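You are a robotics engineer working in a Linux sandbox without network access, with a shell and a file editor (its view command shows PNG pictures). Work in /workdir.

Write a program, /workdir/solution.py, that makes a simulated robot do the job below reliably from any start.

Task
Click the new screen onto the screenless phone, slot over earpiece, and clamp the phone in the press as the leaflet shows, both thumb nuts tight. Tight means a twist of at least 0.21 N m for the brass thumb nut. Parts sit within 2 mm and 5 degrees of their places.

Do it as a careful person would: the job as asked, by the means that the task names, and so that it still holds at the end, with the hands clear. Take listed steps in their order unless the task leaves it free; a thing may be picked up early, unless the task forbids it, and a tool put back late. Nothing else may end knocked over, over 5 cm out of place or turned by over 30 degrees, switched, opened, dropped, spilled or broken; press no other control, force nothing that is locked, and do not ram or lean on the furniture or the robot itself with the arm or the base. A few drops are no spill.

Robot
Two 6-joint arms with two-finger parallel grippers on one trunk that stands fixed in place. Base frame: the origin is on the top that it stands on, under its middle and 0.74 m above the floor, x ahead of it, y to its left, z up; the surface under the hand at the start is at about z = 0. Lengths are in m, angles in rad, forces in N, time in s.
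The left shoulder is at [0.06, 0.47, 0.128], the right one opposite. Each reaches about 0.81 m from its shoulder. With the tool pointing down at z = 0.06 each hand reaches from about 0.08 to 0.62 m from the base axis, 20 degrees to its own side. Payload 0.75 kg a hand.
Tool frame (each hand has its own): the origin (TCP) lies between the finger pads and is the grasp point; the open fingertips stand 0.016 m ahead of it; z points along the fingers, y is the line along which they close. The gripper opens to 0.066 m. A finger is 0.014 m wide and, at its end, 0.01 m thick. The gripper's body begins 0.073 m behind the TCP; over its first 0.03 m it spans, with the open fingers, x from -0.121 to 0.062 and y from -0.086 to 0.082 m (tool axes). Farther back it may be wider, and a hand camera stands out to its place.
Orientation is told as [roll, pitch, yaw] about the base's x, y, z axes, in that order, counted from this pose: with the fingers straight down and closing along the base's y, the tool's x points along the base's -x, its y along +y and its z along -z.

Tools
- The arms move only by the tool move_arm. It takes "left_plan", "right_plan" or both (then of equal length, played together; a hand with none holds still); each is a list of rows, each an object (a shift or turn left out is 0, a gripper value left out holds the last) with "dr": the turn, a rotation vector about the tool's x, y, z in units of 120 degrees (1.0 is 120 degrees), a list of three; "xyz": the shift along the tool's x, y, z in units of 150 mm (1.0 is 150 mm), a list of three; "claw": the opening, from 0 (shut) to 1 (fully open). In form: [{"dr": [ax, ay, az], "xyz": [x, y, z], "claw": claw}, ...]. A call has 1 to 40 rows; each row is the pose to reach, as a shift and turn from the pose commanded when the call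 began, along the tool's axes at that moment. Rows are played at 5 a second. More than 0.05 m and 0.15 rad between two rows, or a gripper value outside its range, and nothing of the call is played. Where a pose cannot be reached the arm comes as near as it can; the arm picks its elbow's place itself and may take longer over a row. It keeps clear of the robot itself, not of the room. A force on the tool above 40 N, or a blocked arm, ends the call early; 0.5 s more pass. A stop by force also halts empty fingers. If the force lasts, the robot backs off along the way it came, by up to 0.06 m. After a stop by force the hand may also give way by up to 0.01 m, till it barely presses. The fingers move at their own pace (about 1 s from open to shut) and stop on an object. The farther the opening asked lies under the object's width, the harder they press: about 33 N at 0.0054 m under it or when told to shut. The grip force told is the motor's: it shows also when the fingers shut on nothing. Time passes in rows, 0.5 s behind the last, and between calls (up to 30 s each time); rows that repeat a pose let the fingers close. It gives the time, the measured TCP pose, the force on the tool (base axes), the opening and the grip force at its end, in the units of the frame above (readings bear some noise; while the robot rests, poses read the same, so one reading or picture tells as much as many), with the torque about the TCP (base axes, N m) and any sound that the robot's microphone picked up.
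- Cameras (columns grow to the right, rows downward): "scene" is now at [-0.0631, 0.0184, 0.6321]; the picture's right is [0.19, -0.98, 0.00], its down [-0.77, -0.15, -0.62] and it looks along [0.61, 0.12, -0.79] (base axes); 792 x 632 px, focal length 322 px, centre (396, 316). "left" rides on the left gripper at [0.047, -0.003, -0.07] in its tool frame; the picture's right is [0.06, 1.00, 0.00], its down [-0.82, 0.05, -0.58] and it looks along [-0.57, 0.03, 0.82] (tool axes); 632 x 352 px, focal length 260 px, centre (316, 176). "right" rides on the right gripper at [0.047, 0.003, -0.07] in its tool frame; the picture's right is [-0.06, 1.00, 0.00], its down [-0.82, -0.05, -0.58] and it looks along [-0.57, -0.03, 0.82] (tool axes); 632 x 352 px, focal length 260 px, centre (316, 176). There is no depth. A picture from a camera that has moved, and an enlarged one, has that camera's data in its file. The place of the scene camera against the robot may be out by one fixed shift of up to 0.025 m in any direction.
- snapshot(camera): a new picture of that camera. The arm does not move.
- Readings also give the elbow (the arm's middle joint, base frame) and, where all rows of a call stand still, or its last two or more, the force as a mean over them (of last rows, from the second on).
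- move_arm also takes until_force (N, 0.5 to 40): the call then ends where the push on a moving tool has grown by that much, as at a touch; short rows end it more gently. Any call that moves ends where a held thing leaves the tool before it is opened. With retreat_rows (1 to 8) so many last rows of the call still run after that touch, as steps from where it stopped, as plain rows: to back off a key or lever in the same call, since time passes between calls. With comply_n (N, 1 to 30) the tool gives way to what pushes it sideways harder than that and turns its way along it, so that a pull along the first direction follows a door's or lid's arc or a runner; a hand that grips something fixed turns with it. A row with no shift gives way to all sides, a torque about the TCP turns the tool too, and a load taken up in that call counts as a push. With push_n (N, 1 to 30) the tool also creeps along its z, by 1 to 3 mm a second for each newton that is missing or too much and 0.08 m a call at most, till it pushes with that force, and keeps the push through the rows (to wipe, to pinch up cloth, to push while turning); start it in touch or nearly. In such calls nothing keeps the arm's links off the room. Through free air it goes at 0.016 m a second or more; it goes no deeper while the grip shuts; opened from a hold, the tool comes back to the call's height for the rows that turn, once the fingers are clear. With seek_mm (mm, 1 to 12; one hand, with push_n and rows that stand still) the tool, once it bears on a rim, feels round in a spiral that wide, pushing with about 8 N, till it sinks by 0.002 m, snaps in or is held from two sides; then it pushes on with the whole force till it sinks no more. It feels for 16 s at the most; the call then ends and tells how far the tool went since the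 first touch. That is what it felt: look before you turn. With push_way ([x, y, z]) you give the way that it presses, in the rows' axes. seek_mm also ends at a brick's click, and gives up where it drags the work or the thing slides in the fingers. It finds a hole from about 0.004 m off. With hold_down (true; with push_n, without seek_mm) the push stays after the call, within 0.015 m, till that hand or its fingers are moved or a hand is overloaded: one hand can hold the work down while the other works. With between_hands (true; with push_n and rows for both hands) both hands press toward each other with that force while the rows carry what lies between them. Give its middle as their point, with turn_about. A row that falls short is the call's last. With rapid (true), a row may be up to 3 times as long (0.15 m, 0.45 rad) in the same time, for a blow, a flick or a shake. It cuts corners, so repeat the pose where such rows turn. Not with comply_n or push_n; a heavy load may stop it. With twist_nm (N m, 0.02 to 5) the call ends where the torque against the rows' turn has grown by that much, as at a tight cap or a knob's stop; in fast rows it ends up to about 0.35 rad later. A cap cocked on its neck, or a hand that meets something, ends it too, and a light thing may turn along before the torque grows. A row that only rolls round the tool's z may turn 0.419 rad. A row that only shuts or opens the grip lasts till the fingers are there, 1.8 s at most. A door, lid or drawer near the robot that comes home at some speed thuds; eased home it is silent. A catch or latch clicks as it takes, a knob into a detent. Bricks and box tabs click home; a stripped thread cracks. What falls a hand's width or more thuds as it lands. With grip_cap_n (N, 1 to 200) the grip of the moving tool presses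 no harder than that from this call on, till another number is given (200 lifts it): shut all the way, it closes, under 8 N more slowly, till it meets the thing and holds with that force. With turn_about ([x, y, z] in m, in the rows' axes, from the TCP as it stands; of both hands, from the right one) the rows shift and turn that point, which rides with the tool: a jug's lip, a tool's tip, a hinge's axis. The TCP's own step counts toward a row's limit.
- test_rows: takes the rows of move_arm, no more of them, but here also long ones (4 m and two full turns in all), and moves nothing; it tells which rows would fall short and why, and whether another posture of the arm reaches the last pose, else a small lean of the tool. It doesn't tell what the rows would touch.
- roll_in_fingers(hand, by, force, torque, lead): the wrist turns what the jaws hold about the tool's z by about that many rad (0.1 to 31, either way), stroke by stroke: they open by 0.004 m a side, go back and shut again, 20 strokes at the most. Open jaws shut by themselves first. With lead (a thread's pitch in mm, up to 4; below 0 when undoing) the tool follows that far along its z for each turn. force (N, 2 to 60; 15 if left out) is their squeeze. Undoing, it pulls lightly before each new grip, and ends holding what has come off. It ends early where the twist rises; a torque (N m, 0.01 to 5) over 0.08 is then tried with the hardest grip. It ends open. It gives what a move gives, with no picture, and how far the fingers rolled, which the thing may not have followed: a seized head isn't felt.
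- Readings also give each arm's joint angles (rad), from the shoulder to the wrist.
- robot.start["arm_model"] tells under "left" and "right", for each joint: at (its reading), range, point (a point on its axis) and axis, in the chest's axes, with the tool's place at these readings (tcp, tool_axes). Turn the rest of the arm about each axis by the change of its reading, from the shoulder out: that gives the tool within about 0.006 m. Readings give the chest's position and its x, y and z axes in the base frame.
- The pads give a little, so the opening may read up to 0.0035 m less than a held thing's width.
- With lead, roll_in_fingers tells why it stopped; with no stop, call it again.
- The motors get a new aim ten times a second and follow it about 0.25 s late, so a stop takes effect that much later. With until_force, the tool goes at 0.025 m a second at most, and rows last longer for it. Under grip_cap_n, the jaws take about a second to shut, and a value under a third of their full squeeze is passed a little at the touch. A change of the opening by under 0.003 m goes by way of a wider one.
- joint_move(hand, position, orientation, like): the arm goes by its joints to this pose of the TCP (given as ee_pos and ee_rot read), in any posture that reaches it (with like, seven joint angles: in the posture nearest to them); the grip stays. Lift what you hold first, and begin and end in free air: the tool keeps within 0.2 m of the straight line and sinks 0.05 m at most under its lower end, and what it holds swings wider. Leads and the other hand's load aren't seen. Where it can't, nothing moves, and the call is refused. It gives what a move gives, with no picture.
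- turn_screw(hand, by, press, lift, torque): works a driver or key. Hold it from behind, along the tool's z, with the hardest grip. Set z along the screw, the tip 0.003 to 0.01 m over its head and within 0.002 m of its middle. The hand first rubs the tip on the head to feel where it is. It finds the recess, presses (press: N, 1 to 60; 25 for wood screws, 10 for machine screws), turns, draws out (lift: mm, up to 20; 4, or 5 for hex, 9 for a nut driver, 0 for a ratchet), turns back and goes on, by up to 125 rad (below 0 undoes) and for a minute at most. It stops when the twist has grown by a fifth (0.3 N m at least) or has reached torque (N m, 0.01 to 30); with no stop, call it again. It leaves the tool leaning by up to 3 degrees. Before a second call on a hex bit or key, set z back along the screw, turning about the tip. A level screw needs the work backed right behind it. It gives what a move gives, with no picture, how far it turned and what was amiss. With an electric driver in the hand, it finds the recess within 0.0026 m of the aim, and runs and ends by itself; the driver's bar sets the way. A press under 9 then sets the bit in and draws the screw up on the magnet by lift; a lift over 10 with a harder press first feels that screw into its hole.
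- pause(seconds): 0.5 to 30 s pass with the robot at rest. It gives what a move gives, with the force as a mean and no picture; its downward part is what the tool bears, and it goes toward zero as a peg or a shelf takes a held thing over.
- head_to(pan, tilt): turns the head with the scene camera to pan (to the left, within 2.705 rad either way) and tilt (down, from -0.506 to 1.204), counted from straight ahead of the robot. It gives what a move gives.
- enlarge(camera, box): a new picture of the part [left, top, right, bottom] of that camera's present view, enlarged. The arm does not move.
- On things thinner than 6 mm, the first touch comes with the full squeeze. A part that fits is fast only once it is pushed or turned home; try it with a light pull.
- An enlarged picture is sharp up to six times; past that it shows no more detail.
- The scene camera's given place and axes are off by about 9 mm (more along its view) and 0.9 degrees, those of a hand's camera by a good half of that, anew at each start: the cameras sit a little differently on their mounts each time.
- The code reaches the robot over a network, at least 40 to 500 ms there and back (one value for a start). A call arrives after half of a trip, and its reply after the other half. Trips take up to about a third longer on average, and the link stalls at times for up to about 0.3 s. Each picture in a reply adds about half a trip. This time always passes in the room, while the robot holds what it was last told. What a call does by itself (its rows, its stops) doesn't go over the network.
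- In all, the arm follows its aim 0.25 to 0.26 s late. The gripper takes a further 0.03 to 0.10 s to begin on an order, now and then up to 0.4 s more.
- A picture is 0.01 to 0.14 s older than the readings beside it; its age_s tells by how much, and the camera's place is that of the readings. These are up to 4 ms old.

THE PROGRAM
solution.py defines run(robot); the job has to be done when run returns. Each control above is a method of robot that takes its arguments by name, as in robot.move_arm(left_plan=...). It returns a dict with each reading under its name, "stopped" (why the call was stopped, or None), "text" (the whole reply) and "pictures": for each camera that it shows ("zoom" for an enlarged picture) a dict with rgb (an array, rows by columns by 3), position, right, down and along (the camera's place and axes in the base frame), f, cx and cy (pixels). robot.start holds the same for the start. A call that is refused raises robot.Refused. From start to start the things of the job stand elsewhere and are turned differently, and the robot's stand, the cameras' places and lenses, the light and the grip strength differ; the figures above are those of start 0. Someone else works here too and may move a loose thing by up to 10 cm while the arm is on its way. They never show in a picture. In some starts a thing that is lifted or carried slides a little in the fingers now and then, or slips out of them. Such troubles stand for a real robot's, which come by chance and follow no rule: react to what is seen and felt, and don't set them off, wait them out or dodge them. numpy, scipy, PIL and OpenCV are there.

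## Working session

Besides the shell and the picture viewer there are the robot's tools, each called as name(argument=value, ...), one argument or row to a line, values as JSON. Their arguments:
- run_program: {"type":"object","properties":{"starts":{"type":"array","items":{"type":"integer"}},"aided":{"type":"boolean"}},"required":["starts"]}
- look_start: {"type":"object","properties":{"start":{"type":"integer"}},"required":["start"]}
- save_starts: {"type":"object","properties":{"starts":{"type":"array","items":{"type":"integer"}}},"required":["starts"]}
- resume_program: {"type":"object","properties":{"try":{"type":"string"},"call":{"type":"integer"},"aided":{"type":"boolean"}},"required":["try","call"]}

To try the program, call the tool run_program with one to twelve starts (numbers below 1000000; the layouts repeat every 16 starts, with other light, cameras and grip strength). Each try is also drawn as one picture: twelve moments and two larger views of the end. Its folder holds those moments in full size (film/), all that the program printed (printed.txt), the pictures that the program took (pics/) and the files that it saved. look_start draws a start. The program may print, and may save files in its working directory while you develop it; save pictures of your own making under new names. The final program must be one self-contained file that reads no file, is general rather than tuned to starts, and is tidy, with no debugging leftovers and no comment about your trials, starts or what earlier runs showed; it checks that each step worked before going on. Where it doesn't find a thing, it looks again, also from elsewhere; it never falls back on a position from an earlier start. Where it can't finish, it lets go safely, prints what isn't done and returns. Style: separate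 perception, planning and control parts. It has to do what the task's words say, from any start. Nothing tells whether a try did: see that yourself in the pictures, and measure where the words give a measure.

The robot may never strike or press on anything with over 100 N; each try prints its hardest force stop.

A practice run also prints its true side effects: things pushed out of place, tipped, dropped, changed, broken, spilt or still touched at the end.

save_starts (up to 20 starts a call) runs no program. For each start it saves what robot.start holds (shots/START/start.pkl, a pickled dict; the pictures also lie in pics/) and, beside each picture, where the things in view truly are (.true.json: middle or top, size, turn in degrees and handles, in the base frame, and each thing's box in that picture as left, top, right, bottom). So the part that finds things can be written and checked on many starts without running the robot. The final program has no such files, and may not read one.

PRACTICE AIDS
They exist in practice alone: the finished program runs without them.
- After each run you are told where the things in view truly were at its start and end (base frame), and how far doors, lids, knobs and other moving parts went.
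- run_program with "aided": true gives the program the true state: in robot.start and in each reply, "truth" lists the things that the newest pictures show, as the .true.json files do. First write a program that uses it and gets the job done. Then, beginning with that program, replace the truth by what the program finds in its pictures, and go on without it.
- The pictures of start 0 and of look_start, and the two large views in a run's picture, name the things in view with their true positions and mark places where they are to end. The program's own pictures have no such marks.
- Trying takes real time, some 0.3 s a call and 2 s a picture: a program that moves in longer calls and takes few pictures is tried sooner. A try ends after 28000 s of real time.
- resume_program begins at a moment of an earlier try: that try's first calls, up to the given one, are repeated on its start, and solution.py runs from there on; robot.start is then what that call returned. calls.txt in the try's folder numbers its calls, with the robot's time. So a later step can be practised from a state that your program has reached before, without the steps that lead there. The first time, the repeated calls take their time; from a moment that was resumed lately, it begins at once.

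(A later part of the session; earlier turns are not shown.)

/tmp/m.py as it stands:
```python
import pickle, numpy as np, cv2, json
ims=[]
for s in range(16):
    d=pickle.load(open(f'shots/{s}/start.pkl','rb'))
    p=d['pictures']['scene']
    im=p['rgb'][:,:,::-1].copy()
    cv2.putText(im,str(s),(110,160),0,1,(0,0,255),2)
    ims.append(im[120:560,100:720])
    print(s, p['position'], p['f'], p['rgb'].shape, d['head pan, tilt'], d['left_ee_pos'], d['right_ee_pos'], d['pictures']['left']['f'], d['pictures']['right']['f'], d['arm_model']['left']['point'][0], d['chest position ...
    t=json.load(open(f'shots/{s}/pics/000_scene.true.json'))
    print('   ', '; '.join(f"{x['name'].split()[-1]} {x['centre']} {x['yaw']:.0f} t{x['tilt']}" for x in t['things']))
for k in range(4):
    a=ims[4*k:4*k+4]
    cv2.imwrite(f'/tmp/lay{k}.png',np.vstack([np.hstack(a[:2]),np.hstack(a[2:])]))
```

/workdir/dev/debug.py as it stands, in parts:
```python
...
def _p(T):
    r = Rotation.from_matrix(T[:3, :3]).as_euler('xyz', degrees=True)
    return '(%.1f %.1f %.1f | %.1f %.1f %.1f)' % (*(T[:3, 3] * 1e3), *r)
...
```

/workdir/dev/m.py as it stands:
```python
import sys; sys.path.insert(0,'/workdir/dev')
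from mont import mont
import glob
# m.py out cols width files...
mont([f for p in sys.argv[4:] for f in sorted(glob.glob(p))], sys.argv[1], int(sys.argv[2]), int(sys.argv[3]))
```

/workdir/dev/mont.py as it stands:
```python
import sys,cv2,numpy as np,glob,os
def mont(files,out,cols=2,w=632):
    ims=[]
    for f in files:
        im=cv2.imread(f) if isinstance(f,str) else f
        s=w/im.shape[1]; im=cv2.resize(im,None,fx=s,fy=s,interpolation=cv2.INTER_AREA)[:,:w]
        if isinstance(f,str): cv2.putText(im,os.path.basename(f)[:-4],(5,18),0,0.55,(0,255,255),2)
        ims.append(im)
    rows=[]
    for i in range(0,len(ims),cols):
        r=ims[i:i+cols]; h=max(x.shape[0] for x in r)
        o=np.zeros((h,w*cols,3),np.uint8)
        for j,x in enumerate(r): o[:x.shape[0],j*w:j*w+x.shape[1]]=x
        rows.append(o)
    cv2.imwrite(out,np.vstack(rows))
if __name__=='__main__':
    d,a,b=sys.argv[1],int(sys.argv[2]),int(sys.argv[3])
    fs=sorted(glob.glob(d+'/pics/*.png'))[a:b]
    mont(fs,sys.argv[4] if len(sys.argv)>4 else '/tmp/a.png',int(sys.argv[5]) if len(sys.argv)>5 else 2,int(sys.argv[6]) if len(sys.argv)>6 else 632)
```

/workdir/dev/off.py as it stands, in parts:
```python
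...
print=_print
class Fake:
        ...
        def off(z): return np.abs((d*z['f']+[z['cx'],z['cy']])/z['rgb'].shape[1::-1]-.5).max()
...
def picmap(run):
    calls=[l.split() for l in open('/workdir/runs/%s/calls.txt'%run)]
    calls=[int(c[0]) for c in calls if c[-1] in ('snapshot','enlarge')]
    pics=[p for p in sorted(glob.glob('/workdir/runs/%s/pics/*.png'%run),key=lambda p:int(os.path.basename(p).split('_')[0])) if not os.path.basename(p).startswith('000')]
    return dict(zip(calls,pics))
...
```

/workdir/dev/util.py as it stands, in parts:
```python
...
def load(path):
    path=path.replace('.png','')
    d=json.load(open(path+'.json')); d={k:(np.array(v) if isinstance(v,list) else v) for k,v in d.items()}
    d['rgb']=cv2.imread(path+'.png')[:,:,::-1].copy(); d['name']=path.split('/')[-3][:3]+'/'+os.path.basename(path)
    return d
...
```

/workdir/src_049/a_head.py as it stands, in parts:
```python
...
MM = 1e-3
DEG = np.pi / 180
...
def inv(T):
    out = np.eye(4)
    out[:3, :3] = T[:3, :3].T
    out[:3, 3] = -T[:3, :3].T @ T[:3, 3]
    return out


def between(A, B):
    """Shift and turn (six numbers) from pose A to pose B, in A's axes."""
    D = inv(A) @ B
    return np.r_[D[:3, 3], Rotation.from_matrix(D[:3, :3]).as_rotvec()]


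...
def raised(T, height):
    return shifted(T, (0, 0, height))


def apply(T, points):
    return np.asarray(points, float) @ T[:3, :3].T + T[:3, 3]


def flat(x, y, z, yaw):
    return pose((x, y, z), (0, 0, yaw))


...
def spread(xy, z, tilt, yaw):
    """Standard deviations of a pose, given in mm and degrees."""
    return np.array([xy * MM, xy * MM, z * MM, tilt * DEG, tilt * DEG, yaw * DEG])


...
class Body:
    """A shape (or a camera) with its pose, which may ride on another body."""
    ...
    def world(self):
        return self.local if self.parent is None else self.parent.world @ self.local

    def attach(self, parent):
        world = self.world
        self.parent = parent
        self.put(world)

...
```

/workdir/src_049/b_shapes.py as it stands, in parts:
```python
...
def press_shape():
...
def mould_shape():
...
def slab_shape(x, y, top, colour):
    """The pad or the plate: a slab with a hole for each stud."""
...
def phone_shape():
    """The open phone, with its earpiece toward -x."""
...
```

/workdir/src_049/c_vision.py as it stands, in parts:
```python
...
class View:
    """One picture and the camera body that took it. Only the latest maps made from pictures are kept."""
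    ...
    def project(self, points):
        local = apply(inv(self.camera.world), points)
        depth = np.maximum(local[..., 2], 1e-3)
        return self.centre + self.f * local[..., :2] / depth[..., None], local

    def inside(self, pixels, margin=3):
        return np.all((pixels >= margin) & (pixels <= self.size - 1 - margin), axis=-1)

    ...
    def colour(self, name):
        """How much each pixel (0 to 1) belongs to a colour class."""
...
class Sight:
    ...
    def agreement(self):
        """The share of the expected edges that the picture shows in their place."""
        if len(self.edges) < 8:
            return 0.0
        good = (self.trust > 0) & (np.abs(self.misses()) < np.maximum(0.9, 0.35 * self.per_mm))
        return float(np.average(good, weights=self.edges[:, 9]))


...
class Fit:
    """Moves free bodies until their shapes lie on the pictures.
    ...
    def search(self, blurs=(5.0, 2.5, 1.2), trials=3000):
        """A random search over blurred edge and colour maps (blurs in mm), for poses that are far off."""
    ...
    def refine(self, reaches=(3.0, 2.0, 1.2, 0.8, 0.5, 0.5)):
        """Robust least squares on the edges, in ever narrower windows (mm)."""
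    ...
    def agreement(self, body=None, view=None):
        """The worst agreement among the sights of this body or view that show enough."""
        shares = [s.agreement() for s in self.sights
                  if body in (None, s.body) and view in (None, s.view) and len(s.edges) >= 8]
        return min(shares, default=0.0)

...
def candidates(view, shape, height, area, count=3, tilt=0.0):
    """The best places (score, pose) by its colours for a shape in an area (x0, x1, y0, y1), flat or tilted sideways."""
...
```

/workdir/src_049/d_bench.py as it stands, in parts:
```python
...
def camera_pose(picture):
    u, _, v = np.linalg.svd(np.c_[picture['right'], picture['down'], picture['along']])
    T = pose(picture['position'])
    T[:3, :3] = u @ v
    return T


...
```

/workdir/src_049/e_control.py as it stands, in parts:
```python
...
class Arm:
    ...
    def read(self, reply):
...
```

```bash
cd /workdir; python3 dev/m.py /tmp/m407.png 2 790 runs/049_start407/pics/378_zoom.png runs/049_start407/pics/440_zoom.png runs/049_start407/pics/446_zoom.png runs/049_start407/pics/606_zoom.png
```

```text
(no output)
```

View /tmp/m407.png

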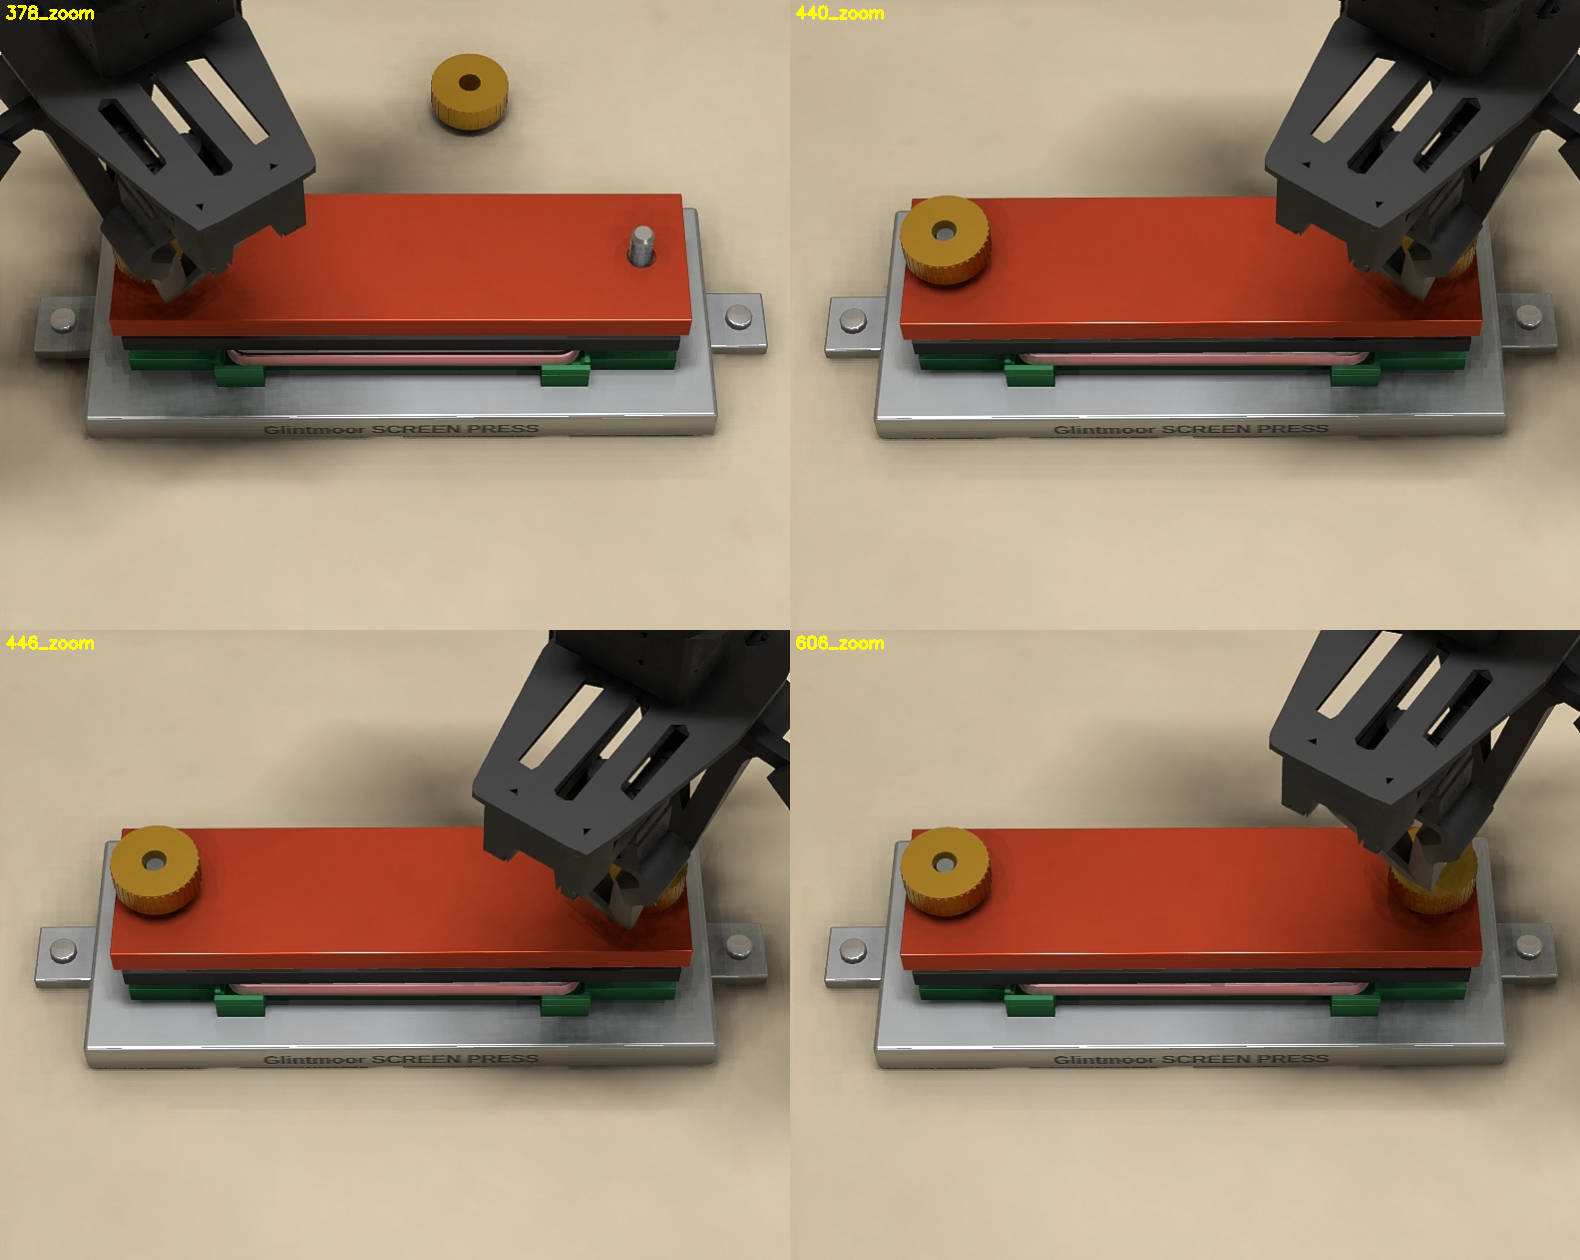

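```bash
cd /workdir; cat dev/util.py | head -50; cat > /tmp/stackfit.py <<'EOF'
exec(open('/workdir/dev/off.py').read())
def series(run, px, py, lo=0, hi=9999):
    m=picmap(run)
    press=Body('press',press_shape(),flat(px,py,0,np.pi/2))
    parts={'mould':(mould_shape(),14),'phone':(phone_shape(),22),'pad':(slab_shape(96.9,28,8,'dark'),29.5),'plate':(slab_shape(99.85,27.05,10,'red'),37.5)}
    B={k:Body(k,s,flat(px,py,z*MM,-np.pi/2)) for k,(s,z) in parts.items()}
    cam=None
    for c,p in m.items():
        if 'zoom' not in p or not lo<=c<=hi: continue
        pic=load(p)
        if cam is None: cam=Body('cam',local=camera_pose(pic)); first=True
        v=View(pic,cam)
        if not v.inside(v.project(apply(press.world,[(-.11,0,0),(.11,0,0)]))[0],-30).all(): continue
        bl=[press]+list(B.values())
        if v.colour('red').mean()<0.08: continue
        pairs=[(v,b) for b in bl]
        if first:
            # move the camera by moving a rig at the press
            rig=Body('rig',local=press.world.copy()); cam.attach(rig)
            Fit(pairs,{rig:spread(14,14,1,1)},bl).search((10,5,2.5,1.2)).refine()
            first=False
        f=Fit(pairs,{rig:spread(.3,.3,.05,.05),B['plate']:spread(1,1,.8,.4),B['pad']:spread(1,1,.8,.4),B['phone']:spread(.3,.3,.2,.2),B['mould']:spread(.3,.05,.03,.2)},bl).refine((1.5,1,.6,.5,.5))
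        print(c,os.path.basename(p),'plate',_p(inv(flat(px,py,0,-np.pi/2))@B['plate'].world),'pad',_p(inv(flat(px,py,0,-np.pi/2))@B['pad'].world),'%.2f %.2f %.2f'%(f.agreement(press),f.agreement(B['plate']),f.agreement(B['pad'])))
import sys
series(sys.argv[1],float(sys.argv[2]),float(sys.argv[3]),int(sys.argv[4]))
EOF
python3 /tmp/stackfit.py 049_start407 0.32 0.01 145
```

```text
import sys; sys.path.insert(0,'/workdir/dev')
import numpy as np, cv2, json, glob, os, pickle
from mont import mont
def load(path):
    path=path.replace('.png','')
    d=json.load(open(path+'.json')); d={k:(np.array(v) if isinstance(v,list) else v) for k,v in d.items()}
    d['rgb']=cv2.imread(path+'.png')[:,:,::-1].copy(); d['name']=path.split('/')[-3][:3]+'/'+os.path.basename(path)
    return d
def pic(run,n):
    return load(glob.glob(f'/workdir/runs/{run:03d}_*/pics/{n:03d}_*.png')[0])
def srcs(*names):
    return ''.join(open(n).read() for n in names)
def campose(p):
    T=np.eye(4); R=np.c_[p['right'],p['down'],p['along']]; U,_,V=np.linalg.svd(R); T[:3,:3]=U@V; T[:3,3]=p['position']; return T
def draw(view,sights,scale=1,crop=None):
    im=np.clip(view.rgb[:,:,::-1],0,255).astype(np.uint8).copy()
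    if scale!=1: im=cv2.resize(im,None,fx=scale,fy=scale,interpolation=cv2.INTER_CUBIC)
    for s in sights:
        if s.view is not view: continue
        good=(s.trust>0)&(np.abs(s.misses())<np.maximum(0.9,0.35*s.per_mm))
        for p,g in zip(s.pixels,good):
            q=(p+0.5)*scale-0.5
            cv2.circle(im,(int(q[0]*16),int(q[1]*16)),16,(255,255,0) if g else (255,0,255),-1,cv2.LINE_AA,4)
    return im
146 173_zoom.png plate (0.4 0.5 37.3 | 0.2 0.1 -0.2) pad (0.0 -0.2 29.4 | -0.3 0.3 -0.1) 0.90 0.93 0.94
158 187_zoom.png plate (0.4 0.5 37.4 | 0.3 -0.1 -0.4) pad (-0.0 -0.3 29.4 | -0.7 0.3 -0.1) 0.85 0.88 0.96
161 190_zoom.png plate (0.5 0.5 37.3 | 0.2 -0.1 -0.5) pad (-0.0 -0.5 29.3 | -1.1 0.3 -0.1) 0.80 0.84 0.96
164 193_zoom.png plate (0.5 0.4 37.4 | 0.2 -0.2 -0.5) pad (-0.0 -0.6 29.3 | -1.4 0.4 -0.1) 0.79 0.82 0.94
167 196_zoom.png plate (0.5 0.4 37.4 | 0.2 -0.2 -0.5) pad (-0.0 -0.7 29.2 | -1.6 0.4 -0.1) 0.80 0.81 0.94
170 199_zoom.png plate (0.5 0.4 37.4 | 0.2 -0.1 -0.5) pad (-0.0 -0.8 29.2 | -1.8 0.4 -0.1) 0.79 0.82 0.93
173 203_zoom.png plate (0.5 0.4 37.4 | 0.2 -0.2 -0.5) pad (-0.0 -0.8 29.2 | -2.0 0.4 -0.1) 0.78 0.83 0.91
176 206_zoom.png plate (0.5 0.4 37.4 | 0.2 -0.2 -0.5) pad (-0.0 -0.9 29.2 | -2.1 0.4 -0.1) 0.79 0.82 0.94
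179 209_zoom.png plate (0.5 0.4 37.5 | 0.2 -0.1 -0.5) pad (-0.0 -0.9 29.2 | -2.2 0.4 -0.1) 0.79 0.84 0.92
182 212_zoom.png plate (0.6 0.4 37.4 | 0.1 -0.1 -0.5) pad (-0.0 -0.9 29.2 | -2.3 0.4 -0.1) 0.79 0.84 0.92
185 215_zoom.png plate (0.6 0.4 37.3 | 0.1 -0.1 -0.5) pad (-0.0 -1.0 29.2 | -2.4 0.4 -0.1) 0.78 0.84 0.93
188 218_zoom.png plate (0.6 0.4 37.4 | 0.1 -0.1 -0.5) pad (-0.0 -1.0 29.1 | -2.4 0.4 -0.1) 0.79 0.83 0.91
191 222_zoom.png plate (0.6 0.4 37.4 | 0.1 -0.1 -0.5) pad (-0.0 -1.0 29.1 | -2.5 0.4 -0.1) 0.78 0.84 0.91
194 225_zoom.png plate (0.6 0.4 37.3 | 0.1 -0.1 -0.5) pad (-0.0 -1.0 29.1 | -2.5 0.4 -0.1) 0.79 0.84 0.92
223 257_zoom.png plate (0.6 0.4 37.5 | 0.1 -0.0 -0.5) pad (-0.0 -1.0 29.1 | -2.6 0.4 -0.1) 0.89 0.89 0.92
227 261_zoom.png plate (0.6 0.4 37.4 | 0.1 0.0 -0.4) pad (-0.0 -1.0 29.1 | -2.6 0.4 -0.1) 0.79 0.83 0.93
230 264_zoom.png plate (0.6 0.4 37.4 | 0.0 -0.0 -0.5) pad (-0.0 -1.0 29.1 | -2.6 0.5 -0.1) 0.80 0.85 0.91
233 268_zoom.png plate (0.6 0.4 37.4 | -0.0 -0.0 -0.5) pad (-0.0 -1.0 29.1 | -2.6 0.5 -0.1) 0.79 0.85 0.94
236 271_zoom.png plate (0.6 0.4 37.4 | 0.0 0.0 -0.5) pad (-0.0 -1.0 29.1 | -2.6 0.5 -0.1) 0.82 0.83 0.93
239 274_zoom.png plate (0.6 0.4 37.3 | -0.0 -0.0 -0.5) pad (-0.0 -1.0 29.1 | -2.7 0.5 -0.1) 0.80 0.85 0.91
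242 277_zoom.png plate (0.6 0.5 37.3 | 0.0 0.0 -0.5) pad (-0.0 -1.0 29.1 | -2.7 0.5 -0.1) 0.81 0.86 0.91
245 280_zoom.png plate (0.6 0.5 37.3 | 0.0 0.0 -0.4) pad (-0.0 -1.0 29.1 | -2.7 0.5 -0.1) 0.80 0.83 0.93
248 283_zoom.png plate (0.6 0.4 37.3 | -0.1 0.0 -0.4) pad (-0.0 -1.0 29.1 | -2.7 0.5 -0.1) 0.80 0.85 0.91
251 286_zoom.png plate (0.6 0.4 37.3 | -0.1 0.0 -0.4) pad (-0.0 -1.0 29.1 | -2.7 0.5 -0.1) 0.82 0.87 0.92
254 289_zoom.png plate (0.6 0.5 37.3 | -0.0 0.1 -0.4) pad (-0.0 -1.1 29.1 | -2.7 0.5 -0.1) 0.80 0.86 0.92
258 294_zoom.png plate (0.6 0.5 37.4 | -0.0 0.1 -0.4) pad (-0.0 -1.1 29.1 | -2.7 0.5 -0.1) 0.81 0.86 0.93
261 297_zoom.png plate (0.6 0.5 37.3 | -0.1 0.0 -0.4) pad (-0.0 -1.1 29.1 | -2.8 0.5 -0.1) 0.81 0.86 0.91
264 300_zoom.png plate (0.6 0.5 37.3 | -0.0 0.1 -0.4) pad (-0.0 -1.0 29.1 | -2.7 0.5 -0.1) 0.82 0.85 0.93
291 329_zoom.png plate (0.6 0.4 37.4 | -0.0 0.1 -0.4) pad (-0.0 -1.1 29.1 | -2.8 0.5 -0.1) 0.91 0.88 0.92
294 332_zoom.png plate (0.6 0.5 37.4 | -0.1 0.1 -0.4) pad (-0.0 -1.1 29.1 | -2.8 0.5 -0.1) 0.84 0.86 0.94
298 337_zoom.png plate (0.6 0.5 37.4 | -0.1 0.1 -0.4) pad (-0.0 -1.1 29.1 | -2.8 0.5 -0.1) 0.84 0.81 0.92
301 340_zoom.png plate (0.6 0.5 37.4 | -0.1 0.1 -0.4) pad (-0.0 -1.1 29.1 | -2.8 0.5 -0.1) 0.82 0.79 0.93
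305 344_zoom.png plate (0.6 0.5 37.3 | -0.1 0.1 -0.4) pad (-0.0 -1.1 29.1 | -2.8 0.5 -0.1) 0.85 0.87 0.93
308 347_zoom.png plate (0.6 0.5 37.3 | -0.1 0.0 -0.5) pad (-0.0 -1.0 29.2 | -2.9 0.7 -0.1) 0.83 0.85 0.93
337 378_zoom.png plate (0.6 0.6 37.4 | -0.1 0.0 -0.5) pad (-0.0 -1.0 29.2 | -3.0 0.7 -0.1) 0.84 0.79 0.89
350 392_zoom.png plate (0.5 0.5 37.5 | -0.1 0.0 -0.3) pad (-0.0 -1.1 29.1 | -3.0 0.6 -0.1) 0.76 0.79 0.89
353 395_zoom.png plate (0.4 0.6 37.4 | -0.1 0.1 -0.2) pad (-0.0 -1.1 29.1 | -3.1 0.5 -0.1) 0.72 0.70 0.90
356 398_zoom.png plate (0.4 0.6 37.3 | -0.1 0.1 -0.2) pad (-0.0 -1.1 29.1 | -3.1 0.5 -0.0) 0.72 0.67 0.88
359 402_zoom.png plate (0.4 0.7 37.2 | -0.1 0.2 -0.2) pad (-0.0 -1.1 29.1 | -3.1 0.5 -0.0) 0.70 0.63 0.92
363 406_zoom.png plate (0.4 0.5 37.4 | -0.1 0.1 -0.2) pad (-0.0 -1.1 29.1 | -3.1 0.5 -0.0) 0.74 0.76 0.90
366 409_zoom.png plate (0.4 0.5 37.5 | -0.1 0.1 -0.2) pad (-0.0 -1.2 29.1 | -3.3 0.4 0.0) 0.76 0.70 0.93
395 440_zoom.png plate (0.6 -0.1 36.8 | -1.6 -0.1 -0.0) pad (-0.0 -1.1 29.2 | -3.3 0.6 -0.0) 0.72 0.58 0.75
401 446_zoom.png plate (0.6 -0.1 36.6 | -1.7 0.0 0.0) pad (-0.0 -1.2 29.1 | -3.3 0.5 -0.0) 0.73 0.63 0.74
554 606_zoom.png plate (0.6 -0.1 36.3 | -1.7 0.1 0.1) pad (-0.0 -1.3 29.1 | -3.2 0.6 -0.1) 0.73 0.72 0.75
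```

```bash
cd /workdir; cat > /tmp/stackfit.py <<'EOF'
exec(open('/workdir/dev/off.py').read())
import sys
def series(run):
    m=picmap(run)
    zs=[(c,p) for c,p in m.items() if 'zoom' in p and c>100]
    press=Body('press',press_shape())
    parts={'mould':(mould_shape(),14),'phone':(phone_shape(),22),'pad':(slab_shape(96.9,28,8,'dark'),29.5),'plate':(slab_shape(99.85,27.05,10,'red'),37.5)}
    last=load(zs[-1][1]); cam=Body('cam',local=camera_pose(last)); v=View(last,cam)
    T=candidates(v,parts['plate'][0],37.5*MM,(0.2,0.4,-0.2,0.25),1)[0][1]
    px,py=T[:2,3]; press.local=flat(px,py,0,np.pi/2); F=flat(px,py,0,-np.pi/2)
    B={k:Body(k,s,raised(F,z*MM)) for k,(s,z) in parts.items()}
    bl=[press]+list(B.values()); rig=Body('rig',local=press.world.copy()); cam.attach(rig)
    Fit([(v,b) for b in bl],{rig:spread(10,14,1,2)},bl).search((10,5,2.5,1.2)).refine()
    out=[]; home=rig.local.copy()
    for c,p in zs:
        v=View(load(p),cam)
        if not v.inside(v.project(apply(press.world,[(-.11,0,0),(.11,0,0)]))[0],-30).all() or v.colour('red').mean()<0.08: continue
        for k,(s,z) in parts.items(): B[k].local=raised(F,z*MM)
        rig.local=home.copy()
        f=Fit([(v,b) for b in (press,B['mould'],B['plate'])],{rig:spread(.3,.3,.02,.05),B['plate']:spread(.7,1,1.5,.4),B['mould']:spread(.5,.05,.03,.2)},bl).refine((2,1.5,1,.6,.5,.5))
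        o=between(raised(F,37.5*MM),B['plate'].world)
        if f.agreement(B['plate'])>0.5: out.append('%d:%.1f/%.1f/%.1f'%(c,o[2]*1e3,o[3]/DEG,o[4]/DEG))
    print(run,' '.join(out[:2]),'...',' '.join(out[-9:]))
for r in sys.argv[1:]: series(r)
EOF
ls -d runs/049* runs/047* runs/046* runs/040_start108 runs/040_start117 runs/040_start104 | xargs -n1 basename | xargs -P 3 -n 4 python3 /tmp/stackfit.py 2>&1 | sort | cut -c1-260
```

```text
                           ~~~~~~^^^
      ~~~~~~~~~~~~~~~~~~~~~~~~~~~~~~~~~~~~~~~~~~~~~~~~~~~~~~~~~~~~~^^^
    T=candidates(v,parts['plate'][0],37.5*MM,(0.2,0.4,-0.2,0.25),1)[0][1]
    for r in sys.argv[1:]: series(r)
  File "/tmp/stackfit.py", line 24, in <module>
  File "/tmp/stackfit.py", line 9, in series
040_start104 277:-0.2/-0.1/0.5 290:-0.5/-0.3/0.3 ... 332:-0.4/-0.3/0.2 345:-0.3/-0.3/0.5 349:-0.3/-0.3/0.4 353:-0.3/-0.3/0.5 356:-0.2/-0.3/0.5 360:-0.3/-0.2/0.5 363:-0.4/-0.2/0.5 392:-0.3/-0.3/0.5 507:-0.4/-0.3/0.4
040_start108 135:1.8/0.6/1.0 148:0.9/0.8/0.6 ... 224:1.5/0.7/0.3 227:1.5/0.7/0.3 230:1.5/0.7/0.3 233:1.5/0.7/0.3 236:1.5/0.7/0.4 239:1.3/0.8/0.4 243:1.3/0.8/0.3 246:1.3/0.8/0.4 277:1.0/-0.4/0.6
040_start117 220:-0.4/-0.2/-0.4 225:-0.4/-0.1/-0.4 ... 1100:-0.0/-0.2/-0.3 1103:0.0/-0.3/-0.3 1106:-0.1/-0.2/-0.3 1110:-0.1/-0.3/-0.3 1113:-0.1/-0.2/-0.4 1117:-0.4/-0.2/-0.2 1120:-0.4/-0.2/-0.2 1150:-0.3/-0.2/-0.2 1156:-0.5/-0.2/-0.3
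046_start230 138:0.3/0.7/0.2 150:0.1/0.7/0.1 ... 164:0.1/0.7/0.1 167:-0.3/-0.2/-0.1 195:-0.3/-0.2/-0.2 208:0.1/-0.2/0.3 211:0.1/-0.2/0.3 214:0.4/0.7/0.2 218:0.1/-0.2/0.3 221:0.1/-0.2/0.3 249:0.1/-0.2/0.3
046_start231 167:-0.2/-0.0/-0.2 179:-0.1/-0.1/-0.3 ... 190:-0.2/-0.1/-0.3 193:-0.1/-0.1/-0.4 221:-0.1/-0.1/-0.3 234:-0.3/-0.1/-0.1 239:-0.2/-0.1/-0.1 242:-0.2/-0.1/-0.1 246:-0.3/-0.1/-0.1 249:-0.3/-0.1/-0.1 280:-0.3/-0.1/-0.1
046_start232 228:-0.3/-0.1/-0.0 241:-0.4/-0.1/-0.1 ... 251:-0.5/-0.1/-0.1 254:-0.4/-0.1/-0.1 282:-0.4/-0.1/-0.1 297:-0.5/-0.0/-0.1 300:-0.3/-0.1/-0.1 303:-0.3/-0.1/-0.1 307:-0.5/-0.0/-0.1 310:-0.4/-0.1/-0.1 339:-0.4/-0.1/-0.2
046_start233 149:0.0/-0.7/-0.0 162:0.2/-0.7/0.2 ... 172:0.2/-0.7/0.1 175:0.2/-0.7/0.1 203:0.2/-0.7/0.2 214:-0.0/-0.7/0.0 217:-0.1/-0.7/0.1 220:-0.1/-0.7/0.1 224:-0.0/-0.7/0.1 229:-0.2/-0.7/0.3 261:-0.2/-0.7/0.2
046_start234 178:-0.4/-0.0/0.5 320:-0.4/-0.1/0.3 ... 331:-0.6/-0.1/0.2 334:-0.6/-0.1/0.2 362:-0.6/-0.2/0.2 377:-0.6/-1.0/0.3 384:-0.6/-1.0/0.3 387:-0.5/-1.0/0.2 391:-0.5/-0.1/0.3 394:-0.5/-0.1/0.3 433:-0.3/-1.0/0.2
046_start235 162:-0.3/-0.2/-0.0 174:-0.5/-0.1/-0.0 ... 185:-0.5/-0.1/-0.0 188:-0.4/-0.1/-0.0 218:-0.4/-0.1/-0.0 232:-0.4/-0.1/0.1 235:-0.4/-0.1/0.2 238:-0.4/-0.2/0.2 242:-0.5/-0.1/0.2 245:-0.5/-0.1/0.2 273:-0.4/-0.1/0.2
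046_start236 179:-0.1/0.0/0.2 192:-0.1/0.0/0.1 ... 249:-0.3/0.1/-0.2 252:-0.2/0.1/-0.1 275:-0.3/0.1/-0.1 278:-0.2/0.0/-0.1 282:-0.2/0.1/-0.1 285:-0.3/0.0/-0.2 289:-0.2/0.1/-0.1 294:-0.4/-0.0/-0.1 322:-0.2/-0.1/-0.0
046_start237 137:0.1/0.1/-0.2 149:-0.0/-0.0/-0.4 ... 159:-0.0/0.0/-0.4 162:-0.0/0.0/-0.4 190:0.2/0.0/-0.3 205:0.1/-0.0/-0.2 208:0.1/-0.0/-0.2 211:0.0/-0.0/-0.1 215:0.1/-0.0/-0.2 218:0.1/-0.0/-0.2 246:0.0/-0.1/-0.1
046_start239 138:-0.6/0.5/0.3 149:-0.4/0.4/0.2 ... 160:-0.6/0.4/0.2 163:-0.6/0.4/0.2 191:-0.7/0.3/0.1 204:-0.4/0.4/0.1 207:-0.4/0.4/0.2 210:-0.4/0.4/0.1 214:-0.2/0.4/0.0 217:-0.3/0.4/0.1 246:-0.2/0.4/0.0
046_start243 195:0.1/0.6/-0.1 210:-0.1/-0.5/0.0 ... 271:0.2/-0.5/-0.2 274:0.1/-0.5/-0.2 277:0.2/-0.5/-0.2 281:0.1/-0.5/-0.2 284:0.1/-0.5/-0.2 287:0.1/-0.5/-0.1 291:0.1/-0.5/-0.2 294:0.1/-0.5/-0.2 322:0.1/-0.5/-0.1
047_start304 151:-0.4/-0.2/0.2 163:-0.3/-0.2/0.0 ... 251:-0.4/-0.2/0.0 254:-0.4/-0.2/-0.0 257:-0.4/-0.2/0.0 282:-0.5/-0.2/0.0 286:-0.4/-0.2/-0.0 289:-0.2/-0.2/-0.1 293:-0.4/-0.2/-0.0 296:-0.4/-0.2/0.0 325:-0.3/-0.2/-0.1
047_start307 149:-0.0/0.8/-0.0 161:-0.2/-0.1/-0.1 ... 175:-0.3/0.4/-0.1 203:-0.1/-0.0/-0.1 226:-0.4/-0.1/-0.0 230:-0.4/-0.1/-0.0 233:-0.4/-0.1/-0.0 236:-0.3/-0.1/-0.1 240:-0.3/-0.1/-0.1 245:-0.3/0.9/-0.0 273:-0.4/0.9/-0.0
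047_start308 139:-0.2/0.3/-0.2 150:0.0/0.3/-0.2 ... 160:0.0/0.3/-0.3 163:0.0/0.3/-0.3 194:-0.0/0.3/-0.3 205:-0.2/0.3/-0.2 208:-0.1/0.3/-0.3 211:-0.1/0.3/-0.3 215:-0.2/0.3/-0.3 218:-0.1/0.3/-0.3 249:-0.1/0.3/-0.3
047_start309 155:-0.3/0.3/0.4 170:-0.2/0.3/0.4 ... 180:-0.3/0.3/0.5 183:-0.3/0.4/0.5 211:-0.1/0.4/0.4 225:-0.3/0.4/0.2 230:-0.4/0.4/0.2 233:-0.4/0.4/0.2 237:-0.5/0.4/0.3 240:-0.5/0.4/0.3 269:-0.5/0.3/0.3
047_start310 160:-0.0/-0.1/0.2 172:-0.3/-0.2/0.0 ... 186:-0.4/-0.2/0.0 214:-0.4/-0.2/0.0 227:-0.1/-0.2/0.2 231:-0.1/-0.2/0.2 234:-0.2/-0.1/0.3 237:-0.0/-0.2/0.2 241:-0.1/-0.1/0.3 244:-0.1/-0.2/0.3 272:-0.1/-0.2/0.3
047_start314 155:-0.6/0.7/0.5 166:-0.6/0.7/0.3 ... 176:-0.7/0.7/0.2 179:-0.7/0.7/0.2 208:-0.7/0.7/0.2 233:-0.2/0.7/0.3 236:-0.2/0.7/0.2 239:-0.1/0.7/0.2 243:-0.2/0.7/0.2 246:-0.6/0.7/0.3 277:-0.2/-0.3/0.2
047_start316 149:-0.3/-0.4/-0.5 162:-0.5/-0.4/-0.5 ... 176:-0.6/-0.4/-0.4 204:-0.6/-0.5/-0.4 215:-0.4/-0.3/-0.6 218:-0.5/-0.3/-0.6 222:-0.4/-0.4/-0.6 225:-0.4/-0.4/-0.6 230:-0.5/-0.4/-0.6 235:-0.4/-0.4/-0.6 263:-0.3/-0.4/-0.6
047_start318 165:-0.1/0.1/0.0 178:-0.1/0.2/0.0 ... 189:-0.1/0.1/0.1 192:-0.1/0.2/0.1 220:-0.1/0.1/0.1 231:-0.3/0.2/-0.0 234:-0.4/-0.8/-0.1 237:-0.5/-0.8/-0.1 242:-0.4/0.2/-0.0 247:-0.4/-0.8/0.1 277:-0.4/-0.8/0.1
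049_start401 232:-0.2/-0.3/0.0 248:-0.2/-0.3/-0.2 ... 259:-0.1/-0.3/-0.2 264:-0.2/-0.3/-0.1 296:-0.3/-0.3/-0.2 311:-0.2/-0.3/0.1 314:-0.2/-0.3/0.1 317:-0.2/-0.3/0.1 321:-0.2/-0.3/0.1 324:-0.2/-0.3/0.1 354:-0.2/-0.3/0.1
049_start402 163:-0.0/0.4/0.1 176:-0.2/0.5/0.2 ... 199:-0.2/0.5/0.2 202:-0.3/0.6/0.2 230:-0.3/0.5/0.2 241:0.1/0.4/0.4 244:-0.0/0.4/0.4 247:0.1/0.4/0.4 251:0.0/0.4/0.4 254:0.0/0.4/0.4 283:0.0/0.3/0.4
049_start403 152:-0.4/0.3/-0.1 163:-0.8/-0.8/-0.1 ... 173:-0.6/0.3/-0.1 176:-0.6/0.3/-0.1 204:-0.8/-0.7/-0.2 229:-0.9/0.3/-0.0 232:-0.9/0.3/-0.1 235:-0.9/0.3/-0.1 239:-0.9/0.3/-0.1 244:-0.8/0.4/-0.1 272:-0.8/0.4/-0.1
049_start405 240:-0.5/-0.2/-0.3 253:-0.5/-0.2/-0.2 ... 283:-0.5/-0.2/-0.2 286:-0.4/-0.2/-0.1 314:-0.4/-0.2/-0.1 328:-0.5/-0.2/-0.3 332:-0.7/-0.2/-0.3 335:-0.5/-0.2/-0.4 339:-0.7/-0.2/-0.3 342:-0.7/-0.2/-0.2 372:-0.6/-0.2/-0.2
049_start407 146:0.1/0.0/0.0 158:0.1/0.0/0.0 ... 350:0.1/0.0/0.0 353:-0.1/0.0/0.1 356:-0.1/0.0/0.1 359:-0.0/0.0/0.1 363:0.1/-0.0/-0.0 366:0.1/-0.1/0.1 395:-0.8/-0.6/-0.2 401:-1.0/-1.4/0.1 554:-1.1/-1.6/-0.1
049_start409 181:-0.3/-0.4/0.3 194:-0.3/-0.3/0.5 ... 260:-0.4/-0.3/0.3 263:-0.5/-0.3/0.3 266:-0.5/-0.3/0.3 269:-0.5/-0.3/0.4 272:-0.7/-0.3/0.3 275:-0.5/-0.3/0.3 279:-0.4/-0.3/0.3 284:-0.5/-0.3/0.5 313:-0.4/-0.3/0.5
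049_start411 184:-0.1/0.1/0.4 196:-0.4/0.1/0.2 ... 255:-0.2/0.1/0.4 259:-0.2/0.1/0.5 262:-0.2/0.1/0.5 265:-0.1/0.1/0.4 268:-0.2/0.1/0.4 271:-0.1/0.1/0.4 275:-0.1/0.1/0.4 278:-0.2/0.1/0.4 306:-0.1/0.1/0.4
049_start412 172:0.5/-0.1/-0.4 242:0.1/0.1/-0.5 ... 252:0.1/-0.0/-0.6 257:0.2/-0.0/-0.5 297:0.2/-0.0/-0.5 310:0.1/-0.1/-0.2 314:0.1/-0.1/-0.2 317:0.1/-0.1/-0.2 321:0.1/-0.1/-0.2 324:0.2/-0.1/-0.2 352:0.0/-0.1/-0.2
049_start413 151:0.1/-0.3/-0.4 165:-0.1/-0.2/-0.4 ... 176:-0.1/-0.2/-0.3 179:-0.1/-0.3/-0.4 207:-0.1/-0.3/-0.4 221:-0.2/-0.2/-0.6 224:-0.2/-0.2/-0.6 227:-0.1/-0.2/-0.5 231:-0.2/-0.2/-0.6 234:-0.2/-0.2/-0.6 262:-0.1/-0.3/-0.6
049_start415 162:-0.2/-0.4/0.2 169:0.0/-0.4/0.0 ... 305:-0.3/-0.4/0.2 309:-0.3/-0.4/0.2 312:-0.3/-0.4/0.2 315:-0.3/-0.4/0.1 319:-0.4/-0.4/0.3 322:-0.4/-0.4/0.2 326:-0.4/-0.4/0.2 329:-0.3/-0.4/0.2 358:-0.3/-0.4/0.2
IndexError: list index out of range
Traceback (most recent call last):
```

```bash
cd /workdir; p=runs/049_start407/pics; python3 dev/m.py /tmp/m407.png 2 790 $p/377_left.png $p/408_right.png $p/439_right.png $p/445_right.png $p/605_right.png $p/405_right.png; python3 - <<'EOF'
import cv2,numpy as np
p='/workdir/runs/049_start407/pics/'
ims=[]
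for n in (173,378,409,440,446,606):
    im=cv2.imread(p+'%d_zoom.png'%n)[270:400,90:720]
    im=cv2.resize(im,None,fx=2.4,fy=2.0,interpolation=cv2.INTER_CUBIC); cv2.putText(im,str(n),(5,25),0,.8,(0,255,255),2); ims.append(im)
cv2.imwrite('/tmp/m407b.png',np.vstack(ims))
EOF
```

```text
(no output)
```

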